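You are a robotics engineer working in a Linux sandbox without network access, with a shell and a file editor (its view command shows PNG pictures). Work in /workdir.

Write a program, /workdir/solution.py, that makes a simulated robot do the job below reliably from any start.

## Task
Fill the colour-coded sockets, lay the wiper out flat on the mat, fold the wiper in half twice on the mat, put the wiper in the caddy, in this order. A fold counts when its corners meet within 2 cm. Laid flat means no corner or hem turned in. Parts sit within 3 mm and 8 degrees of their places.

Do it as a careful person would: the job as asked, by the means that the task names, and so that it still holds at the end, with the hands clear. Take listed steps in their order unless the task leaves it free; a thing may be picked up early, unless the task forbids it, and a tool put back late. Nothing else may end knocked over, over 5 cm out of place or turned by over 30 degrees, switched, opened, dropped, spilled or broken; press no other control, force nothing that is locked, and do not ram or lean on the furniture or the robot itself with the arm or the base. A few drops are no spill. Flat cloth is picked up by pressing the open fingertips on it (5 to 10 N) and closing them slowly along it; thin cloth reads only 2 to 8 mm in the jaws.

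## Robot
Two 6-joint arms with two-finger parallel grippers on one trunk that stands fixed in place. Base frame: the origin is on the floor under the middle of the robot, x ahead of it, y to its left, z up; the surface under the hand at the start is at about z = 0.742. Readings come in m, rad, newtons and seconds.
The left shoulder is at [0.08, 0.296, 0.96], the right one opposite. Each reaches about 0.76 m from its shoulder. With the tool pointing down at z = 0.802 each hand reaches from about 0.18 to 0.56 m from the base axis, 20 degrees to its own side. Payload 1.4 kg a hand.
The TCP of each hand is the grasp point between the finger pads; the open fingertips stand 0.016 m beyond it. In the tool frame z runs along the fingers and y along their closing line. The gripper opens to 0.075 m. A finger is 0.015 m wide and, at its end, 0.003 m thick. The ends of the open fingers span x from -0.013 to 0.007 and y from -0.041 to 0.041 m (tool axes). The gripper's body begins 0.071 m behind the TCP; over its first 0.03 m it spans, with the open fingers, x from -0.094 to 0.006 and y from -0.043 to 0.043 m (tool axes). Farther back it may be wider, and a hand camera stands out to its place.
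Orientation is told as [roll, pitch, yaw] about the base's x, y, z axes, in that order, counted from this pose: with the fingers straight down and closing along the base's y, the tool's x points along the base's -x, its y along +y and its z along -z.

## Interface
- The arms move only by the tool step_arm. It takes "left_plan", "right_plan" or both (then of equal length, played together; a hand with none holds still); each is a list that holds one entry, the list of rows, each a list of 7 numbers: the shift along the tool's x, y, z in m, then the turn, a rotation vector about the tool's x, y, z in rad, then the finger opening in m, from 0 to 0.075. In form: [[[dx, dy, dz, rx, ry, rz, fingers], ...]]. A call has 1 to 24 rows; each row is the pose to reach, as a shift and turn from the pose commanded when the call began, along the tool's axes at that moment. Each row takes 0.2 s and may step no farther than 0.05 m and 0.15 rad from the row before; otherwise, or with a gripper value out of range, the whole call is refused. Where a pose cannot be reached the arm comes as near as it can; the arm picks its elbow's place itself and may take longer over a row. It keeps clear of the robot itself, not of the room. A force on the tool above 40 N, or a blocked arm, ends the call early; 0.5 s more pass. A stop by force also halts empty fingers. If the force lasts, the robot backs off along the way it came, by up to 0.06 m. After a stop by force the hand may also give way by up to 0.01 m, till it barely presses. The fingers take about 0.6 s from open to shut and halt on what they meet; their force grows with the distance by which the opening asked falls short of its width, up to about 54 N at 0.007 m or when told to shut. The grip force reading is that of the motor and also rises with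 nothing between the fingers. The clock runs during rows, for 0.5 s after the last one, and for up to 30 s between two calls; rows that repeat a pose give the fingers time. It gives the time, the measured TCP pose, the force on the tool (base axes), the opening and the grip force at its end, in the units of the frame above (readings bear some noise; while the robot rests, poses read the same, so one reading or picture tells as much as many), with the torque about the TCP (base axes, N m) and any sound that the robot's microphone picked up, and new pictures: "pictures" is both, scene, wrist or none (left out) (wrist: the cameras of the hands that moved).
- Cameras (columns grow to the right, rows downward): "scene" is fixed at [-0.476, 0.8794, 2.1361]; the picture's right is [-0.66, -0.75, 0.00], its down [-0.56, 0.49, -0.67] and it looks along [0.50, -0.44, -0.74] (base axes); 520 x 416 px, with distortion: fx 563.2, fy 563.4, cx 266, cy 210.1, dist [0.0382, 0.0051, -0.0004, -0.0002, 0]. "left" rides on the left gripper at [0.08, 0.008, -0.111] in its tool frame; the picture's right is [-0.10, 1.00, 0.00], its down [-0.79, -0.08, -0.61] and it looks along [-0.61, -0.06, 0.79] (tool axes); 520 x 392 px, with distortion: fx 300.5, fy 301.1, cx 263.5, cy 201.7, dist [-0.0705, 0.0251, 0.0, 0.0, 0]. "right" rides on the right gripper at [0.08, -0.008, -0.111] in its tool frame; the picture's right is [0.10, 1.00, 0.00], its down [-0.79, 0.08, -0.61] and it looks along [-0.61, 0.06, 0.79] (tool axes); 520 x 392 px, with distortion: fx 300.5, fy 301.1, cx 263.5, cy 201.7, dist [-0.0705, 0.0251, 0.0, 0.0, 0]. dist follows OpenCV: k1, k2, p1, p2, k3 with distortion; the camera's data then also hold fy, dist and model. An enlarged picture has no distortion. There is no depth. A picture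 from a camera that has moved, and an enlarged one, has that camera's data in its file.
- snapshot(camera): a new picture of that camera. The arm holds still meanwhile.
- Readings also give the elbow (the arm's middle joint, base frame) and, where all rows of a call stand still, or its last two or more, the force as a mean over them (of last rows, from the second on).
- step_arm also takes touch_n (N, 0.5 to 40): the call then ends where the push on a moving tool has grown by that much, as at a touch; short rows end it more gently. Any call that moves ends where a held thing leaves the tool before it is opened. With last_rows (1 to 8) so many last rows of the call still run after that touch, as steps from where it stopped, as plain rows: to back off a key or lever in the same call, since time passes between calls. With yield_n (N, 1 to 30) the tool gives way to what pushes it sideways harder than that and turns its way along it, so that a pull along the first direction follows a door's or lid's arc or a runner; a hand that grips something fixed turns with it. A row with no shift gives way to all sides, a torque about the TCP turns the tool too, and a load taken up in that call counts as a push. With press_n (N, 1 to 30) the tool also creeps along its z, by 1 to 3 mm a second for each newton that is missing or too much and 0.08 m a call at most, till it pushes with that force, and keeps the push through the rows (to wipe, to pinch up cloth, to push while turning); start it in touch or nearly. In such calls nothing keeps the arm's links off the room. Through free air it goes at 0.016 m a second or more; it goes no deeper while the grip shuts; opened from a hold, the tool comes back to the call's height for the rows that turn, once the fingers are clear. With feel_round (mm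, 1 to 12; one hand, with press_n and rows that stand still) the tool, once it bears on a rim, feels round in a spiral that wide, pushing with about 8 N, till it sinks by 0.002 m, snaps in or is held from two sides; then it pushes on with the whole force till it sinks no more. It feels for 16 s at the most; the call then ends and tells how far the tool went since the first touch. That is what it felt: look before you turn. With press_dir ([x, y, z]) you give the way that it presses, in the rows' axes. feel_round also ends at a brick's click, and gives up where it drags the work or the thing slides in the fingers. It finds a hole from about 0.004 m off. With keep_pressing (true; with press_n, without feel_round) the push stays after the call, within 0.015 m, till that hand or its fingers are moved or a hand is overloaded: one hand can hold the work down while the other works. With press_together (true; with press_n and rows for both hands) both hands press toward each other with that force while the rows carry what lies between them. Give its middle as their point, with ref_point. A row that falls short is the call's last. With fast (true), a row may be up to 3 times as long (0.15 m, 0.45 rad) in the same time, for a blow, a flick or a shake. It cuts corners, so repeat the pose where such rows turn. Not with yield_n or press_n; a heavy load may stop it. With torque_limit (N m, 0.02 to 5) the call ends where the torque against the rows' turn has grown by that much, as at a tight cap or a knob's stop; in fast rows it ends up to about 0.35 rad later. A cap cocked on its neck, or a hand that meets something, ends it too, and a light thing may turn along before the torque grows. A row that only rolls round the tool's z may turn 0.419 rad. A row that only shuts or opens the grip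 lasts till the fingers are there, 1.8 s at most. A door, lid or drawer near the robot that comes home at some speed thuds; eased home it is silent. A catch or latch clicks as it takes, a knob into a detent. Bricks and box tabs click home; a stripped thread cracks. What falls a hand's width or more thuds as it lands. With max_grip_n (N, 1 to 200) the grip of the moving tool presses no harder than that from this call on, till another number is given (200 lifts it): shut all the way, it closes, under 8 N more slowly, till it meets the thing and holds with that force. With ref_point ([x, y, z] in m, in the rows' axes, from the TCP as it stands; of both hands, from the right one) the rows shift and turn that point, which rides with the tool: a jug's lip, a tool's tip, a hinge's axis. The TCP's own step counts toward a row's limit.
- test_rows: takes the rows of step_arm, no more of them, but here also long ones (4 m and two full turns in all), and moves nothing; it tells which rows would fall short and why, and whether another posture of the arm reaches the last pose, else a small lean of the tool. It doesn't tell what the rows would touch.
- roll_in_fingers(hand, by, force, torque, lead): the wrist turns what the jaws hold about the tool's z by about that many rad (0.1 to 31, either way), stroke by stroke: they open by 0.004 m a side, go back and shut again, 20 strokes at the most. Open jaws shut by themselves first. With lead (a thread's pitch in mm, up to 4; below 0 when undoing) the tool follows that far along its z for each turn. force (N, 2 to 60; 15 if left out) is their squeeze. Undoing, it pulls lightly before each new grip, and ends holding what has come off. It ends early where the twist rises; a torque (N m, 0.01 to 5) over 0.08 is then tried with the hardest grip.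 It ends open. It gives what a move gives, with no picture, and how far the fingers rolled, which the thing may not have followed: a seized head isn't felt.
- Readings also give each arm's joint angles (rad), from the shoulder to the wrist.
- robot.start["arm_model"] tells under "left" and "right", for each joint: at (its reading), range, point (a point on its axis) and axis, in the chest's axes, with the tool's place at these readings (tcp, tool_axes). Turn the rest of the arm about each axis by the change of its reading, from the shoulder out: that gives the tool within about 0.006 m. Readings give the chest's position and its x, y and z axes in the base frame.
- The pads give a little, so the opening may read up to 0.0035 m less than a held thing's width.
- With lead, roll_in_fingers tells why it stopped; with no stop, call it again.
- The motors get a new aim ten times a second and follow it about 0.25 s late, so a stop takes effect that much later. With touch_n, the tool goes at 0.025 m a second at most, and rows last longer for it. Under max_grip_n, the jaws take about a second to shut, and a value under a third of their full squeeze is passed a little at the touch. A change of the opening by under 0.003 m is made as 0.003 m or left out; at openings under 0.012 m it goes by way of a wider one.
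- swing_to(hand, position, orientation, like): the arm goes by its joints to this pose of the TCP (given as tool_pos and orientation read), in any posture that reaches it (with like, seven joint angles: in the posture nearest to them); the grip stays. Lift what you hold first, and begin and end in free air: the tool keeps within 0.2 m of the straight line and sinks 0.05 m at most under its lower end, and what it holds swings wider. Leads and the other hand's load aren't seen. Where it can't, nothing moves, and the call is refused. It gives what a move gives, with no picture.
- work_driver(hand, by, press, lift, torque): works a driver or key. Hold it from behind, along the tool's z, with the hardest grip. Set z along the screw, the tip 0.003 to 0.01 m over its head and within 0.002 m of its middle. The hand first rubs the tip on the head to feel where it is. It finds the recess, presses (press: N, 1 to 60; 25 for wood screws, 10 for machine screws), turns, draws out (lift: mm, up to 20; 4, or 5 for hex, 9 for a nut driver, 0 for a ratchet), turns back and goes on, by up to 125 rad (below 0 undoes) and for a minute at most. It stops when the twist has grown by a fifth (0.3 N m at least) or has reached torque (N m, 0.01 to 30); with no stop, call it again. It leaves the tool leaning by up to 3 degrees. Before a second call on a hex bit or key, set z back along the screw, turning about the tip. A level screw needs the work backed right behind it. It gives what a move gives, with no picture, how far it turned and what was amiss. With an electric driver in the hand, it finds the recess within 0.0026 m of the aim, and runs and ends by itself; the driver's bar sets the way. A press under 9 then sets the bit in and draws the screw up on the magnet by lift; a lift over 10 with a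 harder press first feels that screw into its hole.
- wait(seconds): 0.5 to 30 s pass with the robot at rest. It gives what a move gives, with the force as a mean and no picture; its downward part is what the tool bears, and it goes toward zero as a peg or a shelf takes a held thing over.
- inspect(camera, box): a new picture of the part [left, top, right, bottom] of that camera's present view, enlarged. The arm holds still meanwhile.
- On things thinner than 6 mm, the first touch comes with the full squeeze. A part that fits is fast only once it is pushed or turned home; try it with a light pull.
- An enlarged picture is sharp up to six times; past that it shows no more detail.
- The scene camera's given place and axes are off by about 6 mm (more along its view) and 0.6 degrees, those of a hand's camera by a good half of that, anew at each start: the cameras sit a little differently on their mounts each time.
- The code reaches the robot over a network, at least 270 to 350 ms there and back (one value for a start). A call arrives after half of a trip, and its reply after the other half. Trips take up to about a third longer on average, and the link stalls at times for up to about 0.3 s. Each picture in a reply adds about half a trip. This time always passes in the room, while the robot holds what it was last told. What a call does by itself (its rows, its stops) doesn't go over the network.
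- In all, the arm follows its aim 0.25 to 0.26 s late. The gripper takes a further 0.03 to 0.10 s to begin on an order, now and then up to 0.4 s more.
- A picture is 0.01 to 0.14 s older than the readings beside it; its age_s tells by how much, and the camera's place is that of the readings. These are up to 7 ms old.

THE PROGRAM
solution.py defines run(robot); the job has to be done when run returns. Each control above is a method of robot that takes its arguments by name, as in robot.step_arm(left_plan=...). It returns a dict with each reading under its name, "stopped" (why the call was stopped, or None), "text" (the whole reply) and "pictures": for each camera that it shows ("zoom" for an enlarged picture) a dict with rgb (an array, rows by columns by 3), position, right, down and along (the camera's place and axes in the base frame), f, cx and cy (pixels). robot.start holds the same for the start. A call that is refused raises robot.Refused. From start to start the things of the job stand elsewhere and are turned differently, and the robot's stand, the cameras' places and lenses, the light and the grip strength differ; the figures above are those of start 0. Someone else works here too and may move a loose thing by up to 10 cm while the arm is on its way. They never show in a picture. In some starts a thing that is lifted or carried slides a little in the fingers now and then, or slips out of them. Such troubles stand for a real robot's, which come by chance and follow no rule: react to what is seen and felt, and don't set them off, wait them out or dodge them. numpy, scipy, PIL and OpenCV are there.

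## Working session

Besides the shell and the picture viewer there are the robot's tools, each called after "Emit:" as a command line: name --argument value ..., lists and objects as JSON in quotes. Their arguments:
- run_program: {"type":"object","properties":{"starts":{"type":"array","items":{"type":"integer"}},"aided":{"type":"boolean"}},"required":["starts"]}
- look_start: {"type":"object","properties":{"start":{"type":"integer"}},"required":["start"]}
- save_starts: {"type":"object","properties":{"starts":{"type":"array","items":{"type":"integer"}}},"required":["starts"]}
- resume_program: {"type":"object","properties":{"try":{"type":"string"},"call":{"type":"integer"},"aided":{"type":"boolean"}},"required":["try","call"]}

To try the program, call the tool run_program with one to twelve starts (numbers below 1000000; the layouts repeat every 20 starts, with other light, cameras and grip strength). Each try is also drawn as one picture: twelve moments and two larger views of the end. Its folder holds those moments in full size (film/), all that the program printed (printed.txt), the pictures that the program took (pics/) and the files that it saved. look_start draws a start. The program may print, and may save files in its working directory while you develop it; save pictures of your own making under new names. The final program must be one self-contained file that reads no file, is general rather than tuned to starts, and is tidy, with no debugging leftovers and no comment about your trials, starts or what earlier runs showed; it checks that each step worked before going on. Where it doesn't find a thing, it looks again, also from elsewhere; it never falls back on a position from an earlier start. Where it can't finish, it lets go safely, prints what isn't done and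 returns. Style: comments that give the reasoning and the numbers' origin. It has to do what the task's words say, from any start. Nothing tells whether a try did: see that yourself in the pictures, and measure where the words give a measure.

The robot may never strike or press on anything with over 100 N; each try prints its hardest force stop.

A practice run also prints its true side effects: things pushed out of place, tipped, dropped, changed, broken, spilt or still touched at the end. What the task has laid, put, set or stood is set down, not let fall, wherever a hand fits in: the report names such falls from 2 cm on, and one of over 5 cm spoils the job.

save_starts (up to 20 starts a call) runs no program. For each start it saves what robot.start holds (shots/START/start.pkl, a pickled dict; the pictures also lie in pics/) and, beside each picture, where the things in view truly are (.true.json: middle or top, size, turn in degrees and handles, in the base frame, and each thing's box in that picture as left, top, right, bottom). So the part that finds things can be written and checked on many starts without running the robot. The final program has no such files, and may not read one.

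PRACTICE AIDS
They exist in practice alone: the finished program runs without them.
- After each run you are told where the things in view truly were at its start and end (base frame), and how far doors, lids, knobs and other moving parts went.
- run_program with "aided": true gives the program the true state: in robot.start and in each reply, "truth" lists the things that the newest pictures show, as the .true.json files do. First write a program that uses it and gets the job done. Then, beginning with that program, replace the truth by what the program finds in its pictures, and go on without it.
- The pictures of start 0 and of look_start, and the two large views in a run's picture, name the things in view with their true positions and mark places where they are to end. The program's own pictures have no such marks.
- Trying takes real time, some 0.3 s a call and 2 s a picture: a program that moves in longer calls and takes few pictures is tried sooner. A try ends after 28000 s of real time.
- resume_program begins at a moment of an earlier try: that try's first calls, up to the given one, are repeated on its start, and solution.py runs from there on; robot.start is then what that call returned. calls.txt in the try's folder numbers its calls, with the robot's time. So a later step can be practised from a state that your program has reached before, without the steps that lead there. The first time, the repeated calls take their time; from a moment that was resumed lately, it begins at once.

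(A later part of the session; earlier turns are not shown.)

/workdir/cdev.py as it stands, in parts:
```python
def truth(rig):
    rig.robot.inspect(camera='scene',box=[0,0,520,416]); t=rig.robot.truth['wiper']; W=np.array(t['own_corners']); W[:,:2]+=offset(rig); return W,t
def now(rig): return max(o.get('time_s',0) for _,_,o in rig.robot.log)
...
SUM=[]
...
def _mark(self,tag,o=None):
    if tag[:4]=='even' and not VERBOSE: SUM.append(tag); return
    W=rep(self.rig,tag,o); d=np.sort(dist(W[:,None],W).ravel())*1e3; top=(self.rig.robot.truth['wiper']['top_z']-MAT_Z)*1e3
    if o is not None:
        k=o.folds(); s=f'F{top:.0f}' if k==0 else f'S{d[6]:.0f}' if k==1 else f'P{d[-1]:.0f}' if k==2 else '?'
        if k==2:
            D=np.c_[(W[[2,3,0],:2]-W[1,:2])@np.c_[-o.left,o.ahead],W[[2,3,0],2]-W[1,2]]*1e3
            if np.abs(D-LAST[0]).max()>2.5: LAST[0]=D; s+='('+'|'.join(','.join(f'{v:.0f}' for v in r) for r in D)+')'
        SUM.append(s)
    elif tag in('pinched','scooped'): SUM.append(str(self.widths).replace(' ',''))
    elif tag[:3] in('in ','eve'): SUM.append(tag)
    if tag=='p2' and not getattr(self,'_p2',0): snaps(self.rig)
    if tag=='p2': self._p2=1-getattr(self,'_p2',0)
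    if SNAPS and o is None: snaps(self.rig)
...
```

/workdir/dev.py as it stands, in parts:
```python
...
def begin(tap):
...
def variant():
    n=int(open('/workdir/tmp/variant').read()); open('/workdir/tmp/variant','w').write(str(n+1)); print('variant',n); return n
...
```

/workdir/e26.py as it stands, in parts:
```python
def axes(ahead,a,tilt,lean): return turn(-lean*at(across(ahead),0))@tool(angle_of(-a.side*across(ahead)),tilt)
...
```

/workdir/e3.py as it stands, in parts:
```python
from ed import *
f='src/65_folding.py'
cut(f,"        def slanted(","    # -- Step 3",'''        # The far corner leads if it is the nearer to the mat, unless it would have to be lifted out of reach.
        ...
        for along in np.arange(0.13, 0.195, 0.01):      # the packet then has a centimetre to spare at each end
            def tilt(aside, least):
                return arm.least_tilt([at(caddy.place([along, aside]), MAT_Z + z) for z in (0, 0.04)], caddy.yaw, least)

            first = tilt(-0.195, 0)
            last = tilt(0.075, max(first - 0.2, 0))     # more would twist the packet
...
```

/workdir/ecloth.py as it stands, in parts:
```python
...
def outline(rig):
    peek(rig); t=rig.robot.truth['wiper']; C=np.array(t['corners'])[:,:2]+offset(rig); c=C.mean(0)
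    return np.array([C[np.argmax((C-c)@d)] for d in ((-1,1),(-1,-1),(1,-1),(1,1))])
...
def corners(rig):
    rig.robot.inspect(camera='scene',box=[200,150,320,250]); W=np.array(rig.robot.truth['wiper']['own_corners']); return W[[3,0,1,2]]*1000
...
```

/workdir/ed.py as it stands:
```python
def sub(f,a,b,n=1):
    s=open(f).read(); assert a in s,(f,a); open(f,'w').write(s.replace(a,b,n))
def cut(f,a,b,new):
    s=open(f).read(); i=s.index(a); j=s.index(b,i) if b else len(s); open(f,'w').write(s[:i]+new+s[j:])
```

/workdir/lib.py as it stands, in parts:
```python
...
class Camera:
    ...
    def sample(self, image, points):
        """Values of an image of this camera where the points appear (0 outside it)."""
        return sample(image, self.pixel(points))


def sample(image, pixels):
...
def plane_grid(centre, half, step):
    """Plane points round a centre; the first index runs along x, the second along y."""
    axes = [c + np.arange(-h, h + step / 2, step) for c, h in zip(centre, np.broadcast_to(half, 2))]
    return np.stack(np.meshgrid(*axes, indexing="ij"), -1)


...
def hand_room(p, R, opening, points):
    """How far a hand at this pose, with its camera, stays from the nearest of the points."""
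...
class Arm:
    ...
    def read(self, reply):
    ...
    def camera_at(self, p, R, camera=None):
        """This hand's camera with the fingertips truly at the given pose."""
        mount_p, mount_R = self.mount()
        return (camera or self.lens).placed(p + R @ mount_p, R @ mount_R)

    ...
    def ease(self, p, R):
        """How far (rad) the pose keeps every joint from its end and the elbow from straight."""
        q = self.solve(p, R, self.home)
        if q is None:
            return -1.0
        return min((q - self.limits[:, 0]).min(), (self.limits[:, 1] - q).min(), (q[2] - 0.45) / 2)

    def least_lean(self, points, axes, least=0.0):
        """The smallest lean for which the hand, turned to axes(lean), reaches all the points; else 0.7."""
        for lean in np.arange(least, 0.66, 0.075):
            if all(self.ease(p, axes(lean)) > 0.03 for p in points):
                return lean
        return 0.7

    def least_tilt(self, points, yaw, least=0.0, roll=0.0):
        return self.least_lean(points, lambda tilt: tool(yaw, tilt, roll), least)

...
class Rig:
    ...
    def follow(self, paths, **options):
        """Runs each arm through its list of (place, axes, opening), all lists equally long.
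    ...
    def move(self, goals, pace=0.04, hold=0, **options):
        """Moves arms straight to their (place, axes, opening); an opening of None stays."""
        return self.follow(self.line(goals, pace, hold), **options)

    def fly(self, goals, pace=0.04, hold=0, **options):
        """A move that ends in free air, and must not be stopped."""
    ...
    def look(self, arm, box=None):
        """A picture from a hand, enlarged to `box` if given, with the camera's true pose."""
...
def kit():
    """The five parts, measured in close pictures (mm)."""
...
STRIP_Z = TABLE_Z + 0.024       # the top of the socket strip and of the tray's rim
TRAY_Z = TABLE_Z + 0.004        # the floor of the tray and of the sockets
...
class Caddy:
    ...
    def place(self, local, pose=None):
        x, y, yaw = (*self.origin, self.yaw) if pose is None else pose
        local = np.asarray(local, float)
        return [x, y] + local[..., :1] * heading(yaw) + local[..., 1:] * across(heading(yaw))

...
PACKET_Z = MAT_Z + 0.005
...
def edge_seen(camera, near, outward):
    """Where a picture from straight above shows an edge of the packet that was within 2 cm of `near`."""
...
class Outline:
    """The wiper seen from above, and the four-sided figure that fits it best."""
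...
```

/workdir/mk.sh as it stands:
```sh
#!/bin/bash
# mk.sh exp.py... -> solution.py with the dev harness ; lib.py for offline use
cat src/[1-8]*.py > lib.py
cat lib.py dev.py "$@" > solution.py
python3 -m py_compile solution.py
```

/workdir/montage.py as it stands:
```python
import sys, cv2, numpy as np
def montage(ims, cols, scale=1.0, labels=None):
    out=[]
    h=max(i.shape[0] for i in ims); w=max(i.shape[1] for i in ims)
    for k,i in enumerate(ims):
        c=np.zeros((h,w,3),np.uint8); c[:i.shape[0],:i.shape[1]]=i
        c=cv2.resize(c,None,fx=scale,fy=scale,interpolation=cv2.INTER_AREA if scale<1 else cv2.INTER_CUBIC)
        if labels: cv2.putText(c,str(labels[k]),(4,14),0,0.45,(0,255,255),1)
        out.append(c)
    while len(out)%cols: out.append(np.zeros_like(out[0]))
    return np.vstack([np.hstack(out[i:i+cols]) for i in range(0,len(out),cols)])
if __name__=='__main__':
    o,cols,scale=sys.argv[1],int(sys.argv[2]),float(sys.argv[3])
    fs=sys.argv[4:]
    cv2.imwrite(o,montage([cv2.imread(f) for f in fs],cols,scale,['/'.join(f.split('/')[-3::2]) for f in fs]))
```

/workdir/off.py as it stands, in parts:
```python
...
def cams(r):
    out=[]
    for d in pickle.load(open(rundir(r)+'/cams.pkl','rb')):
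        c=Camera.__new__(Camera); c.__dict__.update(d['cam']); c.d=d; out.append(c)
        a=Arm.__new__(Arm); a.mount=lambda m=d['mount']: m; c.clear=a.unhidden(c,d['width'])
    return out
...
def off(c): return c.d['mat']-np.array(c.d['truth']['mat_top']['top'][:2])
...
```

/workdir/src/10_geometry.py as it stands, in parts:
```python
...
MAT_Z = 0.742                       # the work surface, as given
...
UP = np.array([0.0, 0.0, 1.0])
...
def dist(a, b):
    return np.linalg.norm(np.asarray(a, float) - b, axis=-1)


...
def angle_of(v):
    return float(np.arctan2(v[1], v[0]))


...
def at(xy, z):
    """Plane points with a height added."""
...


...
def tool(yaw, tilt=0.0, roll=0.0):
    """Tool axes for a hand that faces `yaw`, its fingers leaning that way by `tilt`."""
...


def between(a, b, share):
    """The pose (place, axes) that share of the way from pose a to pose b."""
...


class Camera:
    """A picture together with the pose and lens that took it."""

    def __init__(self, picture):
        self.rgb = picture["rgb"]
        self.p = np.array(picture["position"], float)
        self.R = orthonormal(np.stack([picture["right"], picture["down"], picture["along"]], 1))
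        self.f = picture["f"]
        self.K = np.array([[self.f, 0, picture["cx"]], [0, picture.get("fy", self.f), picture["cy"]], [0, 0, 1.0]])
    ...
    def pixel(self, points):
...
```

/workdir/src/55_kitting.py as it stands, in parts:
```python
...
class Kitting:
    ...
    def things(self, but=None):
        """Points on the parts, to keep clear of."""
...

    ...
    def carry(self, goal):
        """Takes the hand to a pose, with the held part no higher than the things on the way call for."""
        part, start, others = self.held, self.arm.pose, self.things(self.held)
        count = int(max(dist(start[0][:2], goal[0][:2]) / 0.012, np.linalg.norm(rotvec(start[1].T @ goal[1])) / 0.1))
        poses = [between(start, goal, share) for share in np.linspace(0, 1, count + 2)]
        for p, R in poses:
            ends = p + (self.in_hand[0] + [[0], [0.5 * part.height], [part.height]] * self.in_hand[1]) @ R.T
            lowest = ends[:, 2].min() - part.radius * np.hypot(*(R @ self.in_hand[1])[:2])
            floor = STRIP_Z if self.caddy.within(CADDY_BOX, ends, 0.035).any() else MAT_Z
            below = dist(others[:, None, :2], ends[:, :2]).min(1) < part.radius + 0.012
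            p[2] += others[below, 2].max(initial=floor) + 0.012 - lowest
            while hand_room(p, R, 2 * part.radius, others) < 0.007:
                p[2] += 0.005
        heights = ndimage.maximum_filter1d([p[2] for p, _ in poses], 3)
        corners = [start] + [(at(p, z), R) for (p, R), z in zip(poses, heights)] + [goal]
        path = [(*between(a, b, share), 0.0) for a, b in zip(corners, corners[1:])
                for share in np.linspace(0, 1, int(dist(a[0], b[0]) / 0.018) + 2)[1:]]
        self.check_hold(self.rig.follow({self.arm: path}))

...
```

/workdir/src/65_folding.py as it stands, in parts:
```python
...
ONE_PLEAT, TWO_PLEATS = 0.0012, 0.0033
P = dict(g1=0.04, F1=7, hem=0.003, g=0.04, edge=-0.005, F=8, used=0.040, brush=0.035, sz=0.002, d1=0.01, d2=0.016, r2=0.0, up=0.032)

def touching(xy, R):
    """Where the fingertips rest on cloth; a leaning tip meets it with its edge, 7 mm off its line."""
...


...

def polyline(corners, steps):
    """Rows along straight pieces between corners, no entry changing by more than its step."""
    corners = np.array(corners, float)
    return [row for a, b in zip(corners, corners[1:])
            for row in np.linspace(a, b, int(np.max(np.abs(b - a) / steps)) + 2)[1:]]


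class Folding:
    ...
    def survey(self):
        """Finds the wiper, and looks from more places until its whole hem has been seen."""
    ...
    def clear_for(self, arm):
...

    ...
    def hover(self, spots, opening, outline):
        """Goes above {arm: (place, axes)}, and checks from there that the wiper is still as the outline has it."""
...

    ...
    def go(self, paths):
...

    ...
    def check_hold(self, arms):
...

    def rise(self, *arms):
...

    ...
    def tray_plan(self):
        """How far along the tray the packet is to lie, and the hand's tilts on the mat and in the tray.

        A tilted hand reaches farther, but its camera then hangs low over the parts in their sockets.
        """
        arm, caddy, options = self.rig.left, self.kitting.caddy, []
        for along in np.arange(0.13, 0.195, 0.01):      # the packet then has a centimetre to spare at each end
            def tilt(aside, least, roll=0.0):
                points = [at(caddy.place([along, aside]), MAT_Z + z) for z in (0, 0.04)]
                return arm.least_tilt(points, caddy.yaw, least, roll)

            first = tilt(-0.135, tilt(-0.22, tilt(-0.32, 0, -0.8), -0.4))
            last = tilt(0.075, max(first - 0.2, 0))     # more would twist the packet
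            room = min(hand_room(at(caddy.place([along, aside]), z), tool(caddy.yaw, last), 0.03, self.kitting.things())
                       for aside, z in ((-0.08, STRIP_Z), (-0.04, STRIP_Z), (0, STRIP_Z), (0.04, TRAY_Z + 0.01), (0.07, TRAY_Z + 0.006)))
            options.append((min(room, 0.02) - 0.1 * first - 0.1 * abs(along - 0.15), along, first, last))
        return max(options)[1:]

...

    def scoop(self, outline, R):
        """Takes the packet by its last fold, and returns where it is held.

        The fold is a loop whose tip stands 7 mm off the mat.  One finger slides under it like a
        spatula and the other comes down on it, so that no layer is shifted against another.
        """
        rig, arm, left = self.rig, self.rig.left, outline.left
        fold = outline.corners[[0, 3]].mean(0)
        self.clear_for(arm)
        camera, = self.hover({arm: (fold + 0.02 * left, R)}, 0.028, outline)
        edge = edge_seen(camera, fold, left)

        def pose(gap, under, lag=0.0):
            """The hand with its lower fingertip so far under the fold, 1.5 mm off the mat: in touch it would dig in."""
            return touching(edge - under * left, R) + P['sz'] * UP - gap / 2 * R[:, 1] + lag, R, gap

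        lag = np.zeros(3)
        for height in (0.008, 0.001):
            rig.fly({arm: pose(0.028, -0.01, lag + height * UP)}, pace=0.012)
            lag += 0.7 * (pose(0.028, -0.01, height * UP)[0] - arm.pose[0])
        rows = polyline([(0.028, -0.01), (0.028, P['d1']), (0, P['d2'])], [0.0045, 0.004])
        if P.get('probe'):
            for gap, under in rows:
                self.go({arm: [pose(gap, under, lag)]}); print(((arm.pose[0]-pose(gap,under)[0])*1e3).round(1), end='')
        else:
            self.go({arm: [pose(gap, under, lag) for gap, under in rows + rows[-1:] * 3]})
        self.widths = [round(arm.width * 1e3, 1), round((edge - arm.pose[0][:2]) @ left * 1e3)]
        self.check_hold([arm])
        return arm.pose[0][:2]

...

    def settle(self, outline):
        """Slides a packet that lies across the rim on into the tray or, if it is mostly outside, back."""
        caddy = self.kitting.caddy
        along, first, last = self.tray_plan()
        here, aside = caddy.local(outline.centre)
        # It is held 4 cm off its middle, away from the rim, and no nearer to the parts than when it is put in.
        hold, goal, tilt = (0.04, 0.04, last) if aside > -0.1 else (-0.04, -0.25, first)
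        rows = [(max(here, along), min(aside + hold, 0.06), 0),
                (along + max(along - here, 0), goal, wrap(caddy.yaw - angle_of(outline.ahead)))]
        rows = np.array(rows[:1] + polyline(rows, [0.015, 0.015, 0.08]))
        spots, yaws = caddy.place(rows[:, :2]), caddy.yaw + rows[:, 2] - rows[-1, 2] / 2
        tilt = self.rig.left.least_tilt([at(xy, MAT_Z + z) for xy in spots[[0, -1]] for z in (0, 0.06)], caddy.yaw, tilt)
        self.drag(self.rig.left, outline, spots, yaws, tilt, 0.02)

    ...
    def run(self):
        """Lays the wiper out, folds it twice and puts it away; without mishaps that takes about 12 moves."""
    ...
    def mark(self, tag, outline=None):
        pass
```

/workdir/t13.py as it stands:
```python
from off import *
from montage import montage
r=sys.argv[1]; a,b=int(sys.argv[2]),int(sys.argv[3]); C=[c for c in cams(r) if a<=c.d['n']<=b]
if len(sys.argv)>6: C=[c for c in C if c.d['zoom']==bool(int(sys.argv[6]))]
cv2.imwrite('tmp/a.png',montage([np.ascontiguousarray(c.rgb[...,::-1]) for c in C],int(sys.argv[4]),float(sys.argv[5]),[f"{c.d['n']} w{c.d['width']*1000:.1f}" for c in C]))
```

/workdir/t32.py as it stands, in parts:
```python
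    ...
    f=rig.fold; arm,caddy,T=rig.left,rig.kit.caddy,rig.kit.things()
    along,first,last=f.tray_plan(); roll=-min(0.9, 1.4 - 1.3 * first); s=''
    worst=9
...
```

```bash
cd /workdir && python3 - <<'E'
from ed import *
f='src/65_folding.py'
cut(f,'''        arm, caddy, options = self.rig.left, self.kitting.caddy, []
        for along in np.arange(0.13''','''            room = min(hand_room(at(caddy.place([along, aside]), z)''','''        arm, caddy, options = self.rig.left, self.kitting.caddy, []
        for along in np.arange(0.13, 0.195, 0.01):      # the packet then has a centimetre to spare at each end
            def tilt(aside, least, axes=tool):
                points = [at(caddy.place([along, aside]), z) for z in (TRAY_Z, OVER_RIM)]
                return arm.least_lean(points, lambda tilt: axes(caddy.yaw, tilt), least)

            first = tilt(-0.135, tilt(-0.285, 0, scooping))
            last = tilt(0.075, tilt(-0.05, max(first - 0.2, 0)))    # a greater change would twist the packet
''')
sub(f,"(-0.08, STRIP_Z), (-0.04, STRIP_Z), (0, STRIP_Z), (0.04, TRAY_Z + 0.01), (0.07, TRAY_Z + 0.006)","(-0.05, OVER_RIM), (0, STRIP_Z + 0.01), (0.04, TRAY_Z + 0.01), (0.07, TRAY_Z + 0.006)")
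sub(f,'''def polyline(corners''','''def scooping(yaw, tilt):
    """Axes of a hand that is rolled to the left as far as leaves its camera 15 mm off the mat."""
    return tool(yaw, tilt, -min(P['roll'], 1.4 - 1.3 * tilt))


def polyline(corners''')
sub(f,"P = dict(","OVER_RIM = STRIP_Z + 0.032      # held any lower, the drooping packet pushes the caddy along\nP = dict(roll=0.9, ")
cut(f,"    def scoop(self","    def settle(self",'''    def scoop(self, outline, tilt):
        """Takes the packet by its last fold, with the hand tilted at least so much.

        The fold is a loop whose tip stands 7 mm off the mat.  One finger slides under it like a
        spatula and the other comes down on it, so that no layer is shifted against another.
        """
        rig, arm, left, yaw = self.rig, self.rig.left, outline.left, angle_of(outline.ahead)
        fold = outline.corners[[0, 3]].mean(0)
        R = scooping(yaw, arm.least_lean([at(fold, z) for z in (MAT_Z, OVER_RIM)], lambda tilt: scooping(yaw, tilt), tilt))
        self.clear_for(arm)
        camera, = self.hover({arm: (fold + 0.02 * left, R)}, 0.028, outline)
        edge = edge_seen(camera, fold, left)

        def pose(gap, under, lag=0.0):
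            """The hand with its lower fingertip so far under the fold, 1.5 mm off the mat: in touch it would dig in."""
            return touching(edge - under * left, R) + P['sz'] * UP - gap / 2 * R[:, 1] + lag, R, gap

        lag = np.zeros(3)
        for height in (0.008, 0.001):
            rig.fly({arm: pose(0.028, -0.01, lag + height * UP)}, pace=0.012)
            lag += 0.7 * (pose(0.028, -0.01, height * UP)[0] - arm.pose[0])
        self.mark('z')
        self.go({arm: [pose(gap, under, lag) for gap, under in polyline([(0.028, -0.01), (0.028, P['d1'])], [0.0045, 0.004])]})
        self.mark('z')
        rows = polyline([(0.028, P['d1']), (0, P['d2'])], [0.0045, 0.004])
        self.go({arm: [pose(gap, under, lag) for gap, under in rows + rows[-1:] * 3]})
        self.mark('z')
        self.widths = [round(arm.width * 1e3, 1), round((edge - arm.pose[0][:2]) @ left * 1e3)]
        self.check_hold([arm])

    def put_away(self, outline):
        """Draws the packet by its last fold over the tray's rim, and lays it down inside."""
        rig, arm, caddy = self.rig, self.rig.left, self.kitting.caddy
        along, first, last = self.tray_plan()
        self.scoop(outline, first)
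        self.mark(f'scooped')

        def clear(p, R, gap):
            """The pose, raised until the hand keeps off the parts."""
            while hand_room(p, R, gap, self.kitting.things()) < 0.008:
                p = p + 0.002 * UP
            return p, R, gap

        def inside(aside, z, tilt):
            return at(caddy.place([along, aside]), z), tool(caddy.yaw, tilt)

        poses = [(at(arm.pose[0], MAT_Z + 0.008), arm.pose[1]), inside(-0.135, OVER_RIM, first),
                 inside(-0.05, OVER_RIM, last), inside(0.058, TRAY_Z + 0.01, last)]
        self.caddy_seen = False
        self.go({arm: [clear(*pose, 0) for pose in glide(poses, 0.012)]})
        self.mark(f'in {along:.2f} {first:.2f} {last:.2f}')
        self.check_hold([arm])
        # The inner finger stays where it is, and the outer one stops short of the wall.
        rig.move({arm: clear(*inside(0.068, TRAY_Z + 0.01, last), 0.024)}, pace=0.006, hold=2)
        self.rise(arm)
        self.place = caddy.place([along, 0])

''')
sub('src/10_geometry.py',"class Camera:",'''def glide(poses, pace):
    """Poses that lead through the given ones, in steps of at most `pace` m."""
    return [between(a, b, share) for a, b in zip(poses, poses[1:])
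            for share in np.linspace(0, 1, int(dist(a[0], b[0]) / pace) + 2)[1:]]


class Camera:''')
sub('src/55_kitting.py','''        corners = [start] + [(at(p, z), R) for (p, R), z in zip(poses, heights)] + [goal]
        path = [(*between(a, b, share), 0.0) for a, b in zip(corners, corners[1:])
                for share in np.linspace(0, 1, int(dist(a[0], b[0]) / 0.018) + 2)[1:]]
        self.check_hold(self.rig.follow({self.arm: path}))''','''        way = [start] + [(at(p, z), R) for (p, R), z in zip(poses, heights)] + [goal]
        self.check_hold(self.rig.follow({self.arm: [(*pose, 0.0) for pose in glide(way, 0.018)]}))''')
sub('cdev.py',"    if tag[:4]=='even'","""    if tag=='z':
        if P.get('pics'): a=self.rig.left; u,v=a.camera_at(*a.pose).pixel(a.pose[0]); self.rig.look(a,[u-100,v-70,u+100,v+80])
        return
    if tag[:4]=='even'""")
sub('t32.py',"    along,first,last=f.tray_plan(); roll=-min(0.9, 1.4 - 1.3 * first); s=''","    along,first,last=f.tray_plan(); roll=-min(0.9, 1.4 - 1.3 * first); s=''")
E
cat > x7.py <<'E'
VERBOSE=0
def experiment(tap):
    rig=begin(tap); P.update(eval(open('/workdir/tmp/vars').read())[variant()]); rig.fold.doubts=0
    pa=Folding.put_away
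    def once(self,o):
        pa(self,o); o=self.survey(); self.mark('seen',o); raise SystemExit('')
    Folding.put_away=once
    try: rig.fold.run()
    except (SystemExit,Unfinished) as e: print(e,*SUM)
E
echo "[dict(pics=1),dict(pics=1,d1=.02,d2=.024)]*2" > tmp/vars; echo 0 > tmp/variant; ./mk.sh cdev.py x7.py; python3 t32.py | awk 'NR>9 && NR<23'
```

```text
[ 0.48 -0.07] [ 0.13  0.    0.   -0.9 ]  | e 0.03 | e 0.03 | e-1.00 | e 0.03 room  42 end  53
[ 0.48 -0.07] [ 0.14  0.08  0.   -0.9 ]  | e 0.07 | e 0.07 | e-1.00 | e 0.07 room  37 end  59
[ 0.51 -0.01] [ 0.14  0.15  0.15 -0.9 ]  | e 0.04 | e 0.04 | e-1.00 | e 0.04 room  29 end  36
[ 0.52 -0.12] [ 0.14  0.3   0.18 -0.9 ]  | e 0.08 | e 0.08 | e-1.00 | e 0.08 room  14 end  32
[ 0.52 -0.11] [ 0.14  0.3   0.18 -0.9 ]  | e 0.05 | e 0.05 | e-1.00 | e 0.05 room  14 end  32
[ 0.52 -0.13] [ 0.13  0.22  0.1  -0.9 ]  | e 0.07 | e 0.07 | e-1.00 | e 0.07 room  21 end  39
[ 0.52 -0.07] [ 0.13  0.22  0.17 -0.9 ]  | e 0.12 | e 0.12 | e-1.00 | e 0.12 room  21 end  28
[ 0.52 -0.12] [ 0.14  0.22  0.17 -0.9 ]  | e 0.03 | e 0.03 | e-1.00 | e 0.03 room  21 end  32
[ 0.52 -0.12] [ 0.13  0.3   0.18 -0.9 ]  | e 0.05 | e 0.05 | e-1.00 | e 0.05 room  15 end  28
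[ 0.53 -0.12] [ 0.13  0.3   0.18 -0.9 ]  | e 0.10 | e 0.10 | e-1.00 | e 0.10 room  15 end  28
[ 0.55 -0.02] [ 0.13  0.38  0.32 -0.9 ]  | e 0.16 | e 0.17 | e-1.00 | e 0.17 room   8 end   8
[ 0.56 -0.02] [ 0.13  0.38  0.32 -0.9 ]  | e 0.16 | e 0.17 | e-1.00 | e 0.17 room   8 end   8
[ 0.56 -0.02] [ 0.13  0.38  0.32 -0.9 ]  | e 0.17 | e 0.18 | e-1.00 | e 0.18 room   8 end   8
```

Emit:
resume_program --try "121_start58" --call 342 --aided true

```text
start 58: the program ran to its end; ended at 573 s after 25 calls; force stops 0; side effects: none; picture: runs/131_start58/film.png
truly, at the start (base frame, m): oil dropper middle [0.517, 0.487, 0.782], turned 81.0 degrees; tip brush middle [0.409, 0.236, 0.776], turned 48.0 degrees; green gauge middle [0.445, 0.529, 0.773], turned 105.0 degrees; red gauge middle [0.455, 0.569, 0.773], turned 98.0 degrees; wax stick middle [0.373, 0.411, 0.771], turned -160.0 degrees; wiper middle [0.511, -0.372, 0.741], its own corners [[0.396, -0.195, 0.744], [0.309, -0.448, 0.739], [0.629, -0.556, 0.741], [0.714, -0.291, 0.741]], 99% lying open; mat top [0.57, -0.02, 0.742], turned -90.0 degrees; caddy top [0.638, 0.325, 0.744], turned -90.0 degrees
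truly, at the end (base frame, m): oil dropper middle [0.477, 0.405, 0.786], turned -171.0 degrees; tip brush middle [0.478, 0.365, 0.78], turned 68.0 degrees; green gauge middle [0.477, 0.325, 0.776], turned 90.0 degrees; red gauge middle [0.478, 0.284, 0.776], turned 59.0 degrees; wax stick middle [0.478, 0.244, 0.774], turned -165.0 degrees; wiper middle [0.602, 0.31, 0.748], its own corners [[0.681, 0.26, 0.759], [0.674, 0.23, 0.745], [0.677, 0.229, 0.747], [0.676, 0.246, 0.758]], 28% lying open; mat top [0.57, -0.02, 0.742], turned -90.0 degrees; caddy top [0.638, 0.325, 0.744], turned -90.0 degrees; caddy middle [0.61, 0.325, 0.752], turned -90.0 degrees
truly, parts that move: spares box lid flap turns from 90 (shut) to 0 (open) degrees: 0 at the start, 0 to 0 on the way, 0 at the end; spares box right lid wing turns from 90 (shut) to 0 (open) degrees: 0 at the start, 0 to 0 on the way, 0 at the end
variant 0
 P19(2,1,2|0,-6,13|-3,-12,14) [1.8,19] in 0.13 0.38 0.33 cad0 P34(1,3,2|-16,1,13|-30,5,14)
```

Emit:
resume_program --try "121_start58" --call 342 --aided true

```text
start 58: the program ran to its end; ended at 573 s after 25 calls; force stops 0; side effects: none; picture: runs/132_start58/film.png
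truly, at the start (base frame, m): oil dropper middle [0.517, 0.487, 0.782], turned 81.0 degrees; tip brush middle [0.409, 0.236, 0.776], turned 48.0 degrees; green gauge middle [0.445, 0.529, 0.773], turned 105.0 degrees; red gauge middle [0.455, 0.569, 0.773], turned 98.0 degrees; wax stick middle [0.373, 0.411, 0.771], turned -160.0 degrees; wiper middle [0.511, -0.372, 0.741], its own corners [[0.396, -0.195, 0.744], [0.309, -0.448, 0.739], [0.629, -0.556, 0.741], [0.714, -0.291, 0.741]], 99% lying open; mat top [0.57, -0.02, 0.742], turned -90.0 degrees; caddy top [0.638, 0.325, 0.744], turned -90.0 degrees
truly, at the end (base frame, m): oil dropper middle [0.477, 0.405, 0.786], turned -171.0 degrees; tip brush middle [0.478, 0.365, 0.78], turned 68.0 degrees; green gauge middle [0.477, 0.325, 0.776], turned 90.0 degrees; red gauge middle [0.478, 0.284, 0.776], turned 59.0 degrees; wax stick middle [0.478, 0.244, 0.774], turned -165.0 degrees; wiper middle [0.599, 0.315, 0.748], its own corners [[0.672, 0.258, 0.759], [0.673, 0.234, 0.745], [0.676, 0.235, 0.746], [0.67, 0.25, 0.758]], 27% lying open; mat top [0.57, -0.02, 0.742], turned -90.0 degrees; caddy top [0.638, 0.325, 0.744], turned -90.0 degrees; caddy middle [0.61, 0.325, 0.752], turned -90.0 degrees
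variant 1
 P19(2,1,2|-0,-6,13|-3,-12,14) [1.9,28] in 0.13 0.38 0.33 cad0 P28(-1,3,1|-16,-4,13|-24,-3,14)
```

```bash
cd /workdir && cat > t33.py <<'E'
from off import *
from montage import montage
C=[(r,c) for r in sys.argv[3:] for c in cams(r) if c.d['zoom']]
cv2.imwrite('tmp/a.png',montage([np.ascontiguousarray(c.rgb[...,::-1]) for r,c in C],int(sys.argv[1]),float(sys.argv[2]),[f"{r} {c.d['n']} w{c.d['width']*1e3:.1f}" for r,c in C]))
E
python3 t33.py 3 0.8 131 132
```

```text
(no output)
```

View /workdir/tmp/a.png

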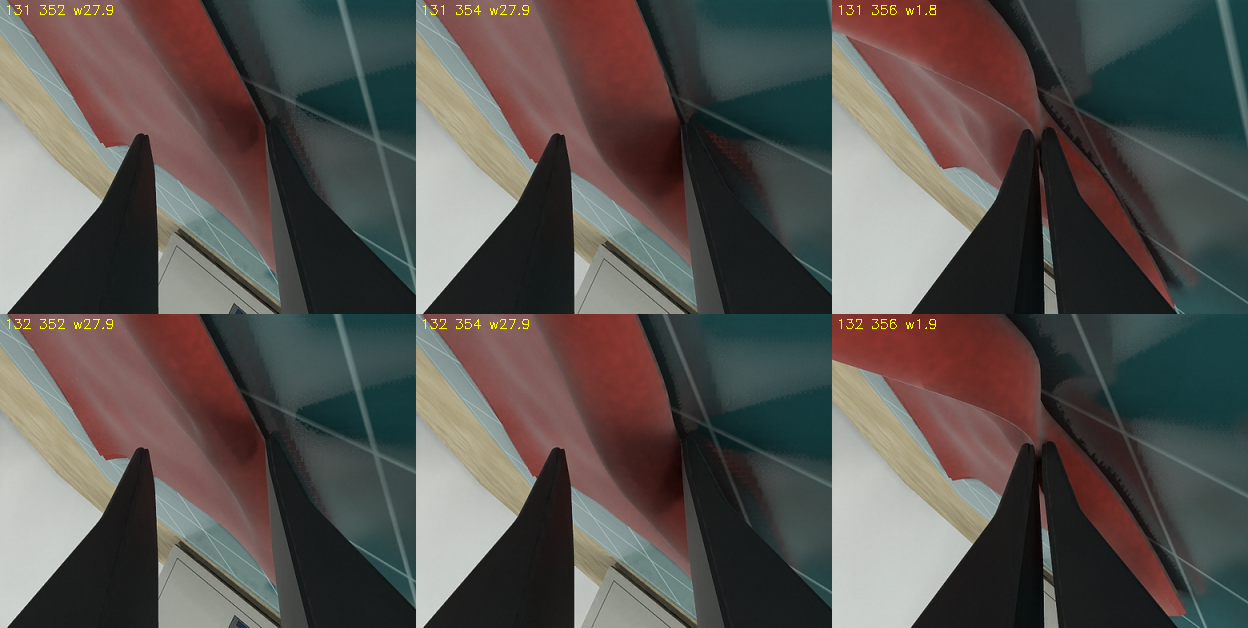

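```bash
cd /workdir && python3 - <<'E'
from ed import *
f='src/65_folding.py'
cut(f,"def scooping(","def polyline(corners","")
sub(f,"            def tilt(aside, least, axes=tool):\n                points = [at(caddy.place([along, aside]), z) for z in (TRAY_Z, OVER_RIM)]\n                return arm.least_lean(points, lambda tilt: axes(caddy.yaw, tilt), least)\n\n            first = tilt(-0.135, tilt(-0.285, 0, scooping))",
"            def tilt(aside, least):\n                return arm.least_tilt([at(caddy.place([along, aside]), z) for z in (TRAY_Z, OVER_RIM)], caddy.yaw, least)\n\n            first = tilt(-0.135, 0)")
sub(f,'''    def scoop(self, outline, tilt):
        """Takes the packet by its last fold, with the hand tilted at least so much.
''','''    def scoop(self, outline):
        """Takes the packet by its last fold.
''')
sub(f,'''        R = scooping(yaw, arm.least_lean([at(fold, z) for z in (MAT_Z, OVER_RIM)], lambda tilt: scooping(yaw, tilt), tilt))
''','''        # Rolled by 0.9, the gripper's body just clears the mat.  For more reach it comes in slantwise, not
        # tilted: a raised corner of the fingertip would dent the loop instead of passing under it.
        slant = arm.least_lean([at(fold, z) for z in (MAT_Z, OVER_RIM)], lambda slant: tool(yaw + slant, 0, -P['roll']), P['slant'])
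        R = tool(yaw + slant, 0, -P['roll'])
''')
sub(f,"self.scoop(outline, first)","self.scoop(outline)")
sub(f,"@ left * 1e3)]","@ left * 1e3), round(slant, 2)]")
sub(f,"P = dict(","P = dict(slant=0, ")
E
cat > t32.py <<'E'
from off import *
import off,os
seen=pickle.load(open('tmp/plans2.pkl','rb')); done=set()
for key,rig in sorted(seen.items()):
    if tuple(rig.mat.round(2)) in done: continue
    done.add(tuple(rig.mat.round(2)))
    f=rig.fold; arm,caddy,T=rig.left,rig.kit.caddy,rig.kit.things()
    g=plane_grid([.132,0],[.165,.108],.004).reshape(-1,2); C=at(np.array([caddy.place(q) for q in g]),STRIP_Z)
    along,first,last=f.tray_plan(); s=''
    def inside(aside, z, tilt): return at(caddy.place([along, aside]), z), tool(caddy.yaw, tilt)
    for da,ds,dy in ((0,0,0),(.015,-.02,.12),(.015,-.02,-.12),(-.015,.02,0)):
        fold=caddy.place([along+da,-.285+ds]); yaw=caddy.yaw+dy
        slant = arm.least_lean([at(fold, z) for z in (MAT_Z, OVER_RIM)], lambda slant: tool(yaw + slant, 0, -.9))
        R=tool(yaw+slant,0,-.9); rows=glide([(at(fold,MAT_Z+.06),R),(at(fold+[0,-.016],MAT_Z+.003),R),inside(-0.135, OVER_RIM, first),inside(-0.05, OVER_RIM, last), inside(0.058, TRAY_Z + 0.01, last)],.012)
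        s+=' | s%.2f e%5.2f r%2.0f c%2.0f'%(slant,min(arm.ease(*r) for r in rows),1e3*min(hand_room(*r,.01,T) for r in rows),1e3*min(hand_room(*r,.028,C) for r in rows[:12]))
    print(rig.mat.round(2),np.round([along,first,last],2),s)
E
echo "[dict(pics=1),dict(pics=1,d1=.016,d2=.02)]*2" > tmp/vars; echo 0 > tmp/variant; ./mk.sh cdev.py x7.py; python3 t32.py
```

```text
[ 0.42 -0.12] [0.15 0.   0.  ]  | s0.00 e 0.16 r66 c35 | s0.00 e 0.16 r66 c41 | s0.00 e 0.04 r66 c48 | s0.00 e 0.16 r55 c23
[ 0.42 -0.07] [0.15 0.   0.  ]  | s0.00 e 0.30 r66 c35 | s0.00 e 0.30 r66 c41 | s0.00 e 0.22 r66 c48 | s0.00 e 0.30 r55 c23
[ 0.43 -0.08] [0.15 0.   0.  ]  | s0.00 e 0.12 r66 c35 | s0.00 e 0.12 r66 c41 | s0.07 e 0.12 r66 c47 | s0.00 e 0.12 r55 c23
[ 0.46 -0.06] [0.13 0.08 0.  ]  | s0.00 e 0.12 r53 c35 | s0.00 e 0.12 r53 c41 | s0.15 e 0.10 r53 c46 | s0.00 e 0.12 r48 c23
[ 0.47 -0.02] [0.15 0.   0.  ]  | s0.00 e 0.13 r66 c35 | s0.00 e 0.13 r66 c41 | s0.07 e 0.11 r66 c47 | s0.00 e 0.13 r55 c23
[ 0.47 -0.07] [0.14 0.   0.  ]  | s0.00 e 0.09 r59 c35 | s0.00 e 0.09 r59 c41 | s0.07 e 0.09 r59 c47 | s0.00 e 0.09 r51 c23
[ 0.48 -0.12] [0.13 0.08 0.  ]  | s0.00 e 0.06 r53 c35 | s0.00 e 0.06 r53 c41 | s0.15 e 0.06 r53 c46 | s0.00 e 0.06 r48 c23
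[ 0.48 -0.07] [0.13 0.   0.  ]  | s0.00 e 0.03 r53 c35 | s0.00 e 0.03 r53 c41 | s0.07 e 0.03 r53 c47 | s0.00 e 0.03 r48 c23
[ 0.51 -0.01] [0.14 0.15 0.15]  | s0.07 e 0.03 r36 c31 | s0.07 e 0.03 r36 c38 | s0.30 e 0.02 r36 c39 | s0.00 e 0.04 r36 c23
[ 0.52 -0.12] [0.14 0.3  0.18]  | s0.15 e-0.00 r32 c28 | s0.15 e 0.01 r32 c36 | s0.38 e-0.05 r32 c36 | s0.07 e 0.07 r32 c19
[ 0.52 -0.11] [0.14 0.3  0.18]  | s0.22 e 0.05 r32 c25 | s0.15 e-0.07 r32 c36 | s0.45 e 0.05 r32 c34 | s0.07 e 0.04 r32 c19
[ 0.52 -0.13] [0.13 0.22 0.1 ]  | s0.07 e 0.04 r39 c31 | s0.07 e 0.06 r39 c38 | s0.30 e 0.02 r39 c39 | s0.00 e 0.07 r39 c23
[ 0.52 -0.07] [0.13 0.22 0.17]  | s0.07 e-0.00 r28 c31 | s0.07 e 0.06 r28 c38 | s0.30 e 0.02 r28 c39 | s0.00 e 0.03 r28 c23
[ 0.53 -0.12] [0.13 0.3  0.18]  | s0.15 e 0.03 r28 c28 | s0.15 e 0.04 r28 c36 | s0.38 e 0.00 r28 c36 | s0.07 e 0.10 r28 c19
[ 0.55 -0.02] [0.13 0.38 0.32]  | s0.30 e 0.11 r 8 c22 | s0.22 e 0.01 r 8 c34 | s0.53 e 0.11 r 8 c33 | s0.22 e 0.13 r 8 c12
[ 0.56 -0.02] [0.13 0.38 0.32]  | s0.30 e 0.12 r 8 c22 | s0.22 e 0.02 r 8 c34 | s0.53 e 0.12 r 8 c33 | s0.22 e 0.14 r 8 c12
```

Emit:
resume_program --try "121_start58" --call 342 --aided true

```text
start 58: the program ran to its end; ended at 579 s after 28 calls; force stops 0; side effects: none; picture: runs/133_start58/film.png
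truly, at the start (base frame, m): oil dropper middle [0.517, 0.487, 0.782], turned 81.0 degrees; tip brush middle [0.409, 0.236, 0.776], turned 48.0 degrees; green gauge middle [0.445, 0.529, 0.773], turned 105.0 degrees; red gauge middle [0.455, 0.569, 0.773], turned 98.0 degrees; wax stick middle [0.373, 0.411, 0.771], turned -160.0 degrees; wiper middle [0.511, -0.372, 0.741], its own corners [[0.396, -0.195, 0.744], [0.309, -0.448, 0.739], [0.629, -0.556, 0.741], [0.714, -0.291, 0.741]], 99% lying open; mat top [0.57, -0.02, 0.742], turned -90.0 degrees; caddy top [0.638, 0.325, 0.744], turned -90.0 degrees
truly, at the end (base frame, m): oil dropper middle [0.477, 0.405, 0.786], turned -171.0 degrees; tip brush middle [0.478, 0.365, 0.78], turned 68.0 degrees; green gauge middle [0.477, 0.325, 0.776], turned 90.0 degrees; red gauge middle [0.478, 0.284, 0.776], turned 59.0 degrees; wax stick middle [0.478, 0.244, 0.774], turned -165.0 degrees; wiper middle [0.604, 0.333, 0.749], its own corners [[0.677, 0.274, 0.76], [0.683, 0.266, 0.745], [0.685, 0.266, 0.747], [0.68, 0.269, 0.758]], 25% lying open; mat top [0.57, -0.02, 0.742], turned -90.0 degrees; caddy top [0.638, 0.325, 0.744], turned -90.0 degrees; caddy middle [0.61, 0.325, 0.752], turned -90.0 degrees
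variant 0
 P19(2,1,2|-0,-6,13|-3,-12,14) [4.1,20,np.float64(0.3)] in 0.13 0.38 0.33 cad0 P18(-0,2,2|-3,-3,13|-8,-6,15)
```

Emit:
resume_program --try "121_start36" --call 357 --aided true

```text
start 36: the program ran to its end; ended at 755 s after 125 calls; force stops 0; side effects: none; picture: runs/134_start36/film.png
truly, at the start (base frame, m): oil dropper middle [0.355, 0.349, 0.782], turned -24.0 degrees; tip brush middle [0.338, 0.209, 0.776], turned -52.0 degrees; green gauge middle [0.349, 0.287, 0.773], turned 39.0 degrees; red gauge middle [0.325, 0.49, 0.773], turned -51.0 degrees; wax stick middle [0.395, 0.424, 0.771], turned 179.0 degrees; wiper middle [0.516, -0.388, 0.742], its own corners [[0.324, -0.298, 0.742], [0.384, -0.558, 0.742], [0.713, -0.482, 0.741], [0.646, -0.212, 0.743]], 99% lying open; mat top [0.52, -0.07, 0.742], turned -90.0 degrees; caddy top [0.588, 0.275, 0.744], turned -90.0 degrees; caddy middle [0.56, 0.275, 0.752], turned -90.0 degrees
truly, at the end (base frame, m): oil dropper middle [0.427, 0.355, 0.786], turned -7.0 degrees; tip brush middle [0.428, 0.314, 0.78], turned -24.0 degrees; green gauge middle [0.428, 0.274, 0.776], turned 70.0 degrees; red gauge middle [0.429, 0.234, 0.776], turned -15.0 degrees; wax stick middle [0.428, 0.194, 0.774], turned 174.0 degrees; wiper middle [0.561, 0.273, 0.749], its own corners [[0.634, 0.214, 0.761], [0.646, 0.214, 0.745], [0.649, 0.214, 0.747], [0.638, 0.208, 0.759]], 25% lying open; mat top [0.52, -0.07, 0.742], turned -90.0 degrees; caddy top [0.588, 0.275, 0.744], turned -90.0 degrees; caddy middle [0.56, 0.275, 0.752], turned -90.0 degrees
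variant 1
trying again: the left hand can't reach [ 0.56  -0.043  0.755]
trying again: the left hand can't reach [ 0.561 -0.043  0.753]
trying again: the left hand can't reach [ 0.56  -0.051  0.751]
trying again: the left hand can't reach [ 0.56  -0.05   0.751]
trying again: the left hand can't reach [ 0.561 -0.046  0.753]
trying again: the left hand can't reach [ 0.56  -0.051  0.752]
 P24(2,3,2|16,-10,13|8,-16,15) cad0 P24 cad0 P24 cad0 P24 cad0 P24 cad0 P24 cad0 P24 [3.8,23,np.float64(0.08)] in 0.13 0.22 0.17 cad0 P21(0,3,2|6,-8,14|-0,-12,16)
```

```bash
cd /workdir && cat > t34.py <<'E'
import sys,glob,numpy as np
for d in sorted(sum([glob.glob(f'runs/{r}*') for r in sys.argv[1:]],[])):
    try: T=[l.split() for l in open(d+'/trace.txt') if 'CP' not in l]
    except: continue
    T=[(l[1],np.array(eval([x for x in l if x.startswith('[[')][0]),float)) for l in T if l[1] in('seen','flattened','brushed','down','pinched')]
    ks=[i for i,t in enumerate(T) if t[0]=='flattened']
    if not ks: continue
    s=''
    for i in [ks[0]-1]+ks[:4]:
        W=T[i][1]; D=W[[3,0]]-W[1]; s+=' || '+' '.join('%3d,%3d,%2d'%(-v[1],v[0],v[2]) for v in D)+' b(%d,%d)'%tuple((W[1]-T[ks[0]-1][1][1])[[1,0]]*[-1,1])
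    print(d[5:],s)
E
python3 t34.py 121; python3 t13.py 121_start36 320 342 3 0.8
```

```text
121_start22  ||  -5, -1,17 -10, -7,19 b(0,0) ||   3,  0,12   1, -5,12 b(-6,2) ||   3,  0,11   0, -4,12 b(-5,0)
121_start23  || -10,  2,17 -15, -7,20 b(0,0) ||   0,  3,12  -2, -4,11 b(-7,1) ||   0,  2,12  -3, -4,11 b(-6,0)
121_start26  ||  -3,  2,16 -11, -2,18 b(0,0) ||   2,  3,10  -2,  0,12 b(-4,1) ||   3,  3,10  -2,  1,12 b(-4,-1)
121_start30  ||  19, 10,12 -13,  4, 6 b(0,0) ||  20, 10,13 -12,  5, 4 b(-4,2) ||  21,  9,12 -13,  6, 4 b(-4,0)
121_start33  ||  -4, -4,17  -8,-11,18 b(0,0) ||   5, -2,12   2, -9,11 b(-6,1) ||   4, -3,12   2, -9,11 b(-5,0)
121_start34  ||  -4, 11,17 -17, 10,19 b(0,0) ||   6, 12,11  -5, 13, 6 b(-4,1) ||   6, 12,11  -5, 13, 6 b(-4,-1)
121_start36  ||   1, -3,19  -4,-14,19 b(0,0) ||  10, -1,13   6,-11,15 b(-9,3) ||  15,-11,13   8,-17,15 b(-8,2)
121_start38  ||  13,  4,12   1,  2, 6 b(0,0) ||  20,  6, 3   4,  6, 2 b(-7,2) ||  20,  5, 3   5,  5, 2 b(-6,0)
121_start39  ||   2,  3,14  -8,  1,19 b(0,0) ||   7,  5, 9   2,  4,11 b(-5,0) ||   8,  4, 9   2,  3,11 b(-5,-1)
121_start58  ||  -8, -6,18 -15,-11,20 b(0,0) ||   0, -5,13  -4,-10,15 b(-8,3) ||   1, -5,13  -2,-12,15 b(-8,1)
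```

View /workdir/tmp/a.png

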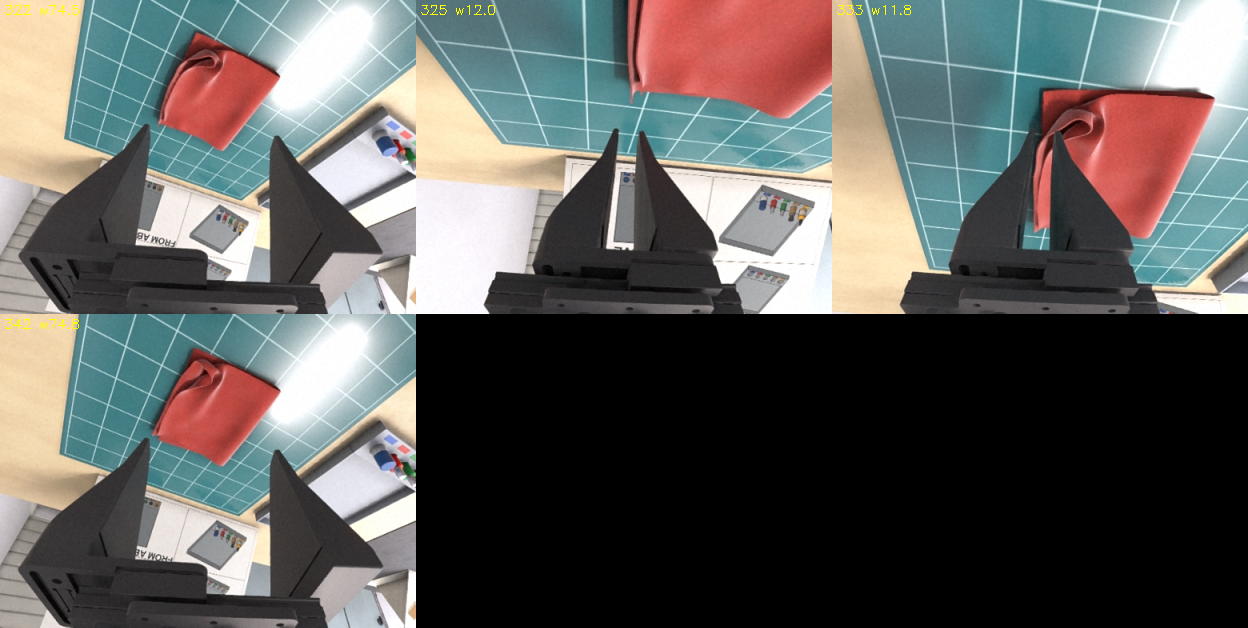

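```bash
cd /workdir && cat > t35.py <<'E'
from off import *
from montage import montage
# ortho crops of the surveys: which = index of the 'seen' line among packets (0 first, -1 last); 's' = last strip
ims=[];lab=[]
which=sys.argv[1].split(',')
for d in sorted(sum([glob.glob(f'runs/{r}*') for r in sys.argv[2:]],[])):
    try: T=[l for l in open(d+'/trace.txt') if ' seen ' in l]
    except: continue
    Pk=[int(l.split()[0]) for l in T if 'folds2' in l]; St=[int(l.split()[0]) for l in T if 'folds1' in l]
    if not Pk: continue
    CC=cams(d)
    for w in which:
        try: n=St[-1] if w=='s' else Pk[int(w)]
        except: continue
        S=[c for c in CC if not c.d['zoom'] and n-9<=c.d['n']<=n and c.d['pose'][0][2]>0.9]
        W=np.array(S[-1].d['truth']['wiper']['own_corners'])[:,:2]+off(S[-1]); half=.16 if w=='s' else .11
        o=Outline(S,W.mean(0),PACKET_Z)
        g=plane_grid(o.centre,half,half/100)[::-1,::-1]; P3=at(g,PACKET_Z); acc=0;ws=1e-9
        for c in S:
            px=c.pixel(P3); k=((sample(c.clear,px)>0.99)*((c.p[2]-MAT_Z)/dist(P3,c.p)**3)**4)[...,None]; acc=acc+k*sample(c.rgb,px); ws=ws+k
        im=(acc/ws); im=np.clip((im-20)*1.25,0,255)
        ims.append(np.ascontiguousarray(im.astype(np.uint8)[...,::-1])); lab.append(d[5:].replace('start','')+':'+w)
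cv2.imwrite('tmp/a.png',montage(ims,6,1.0,lab))
E
python3 t35.py s,0,2 121_start2[236] 121_start3[34689] 121_start58
```

```text
(no output)
```

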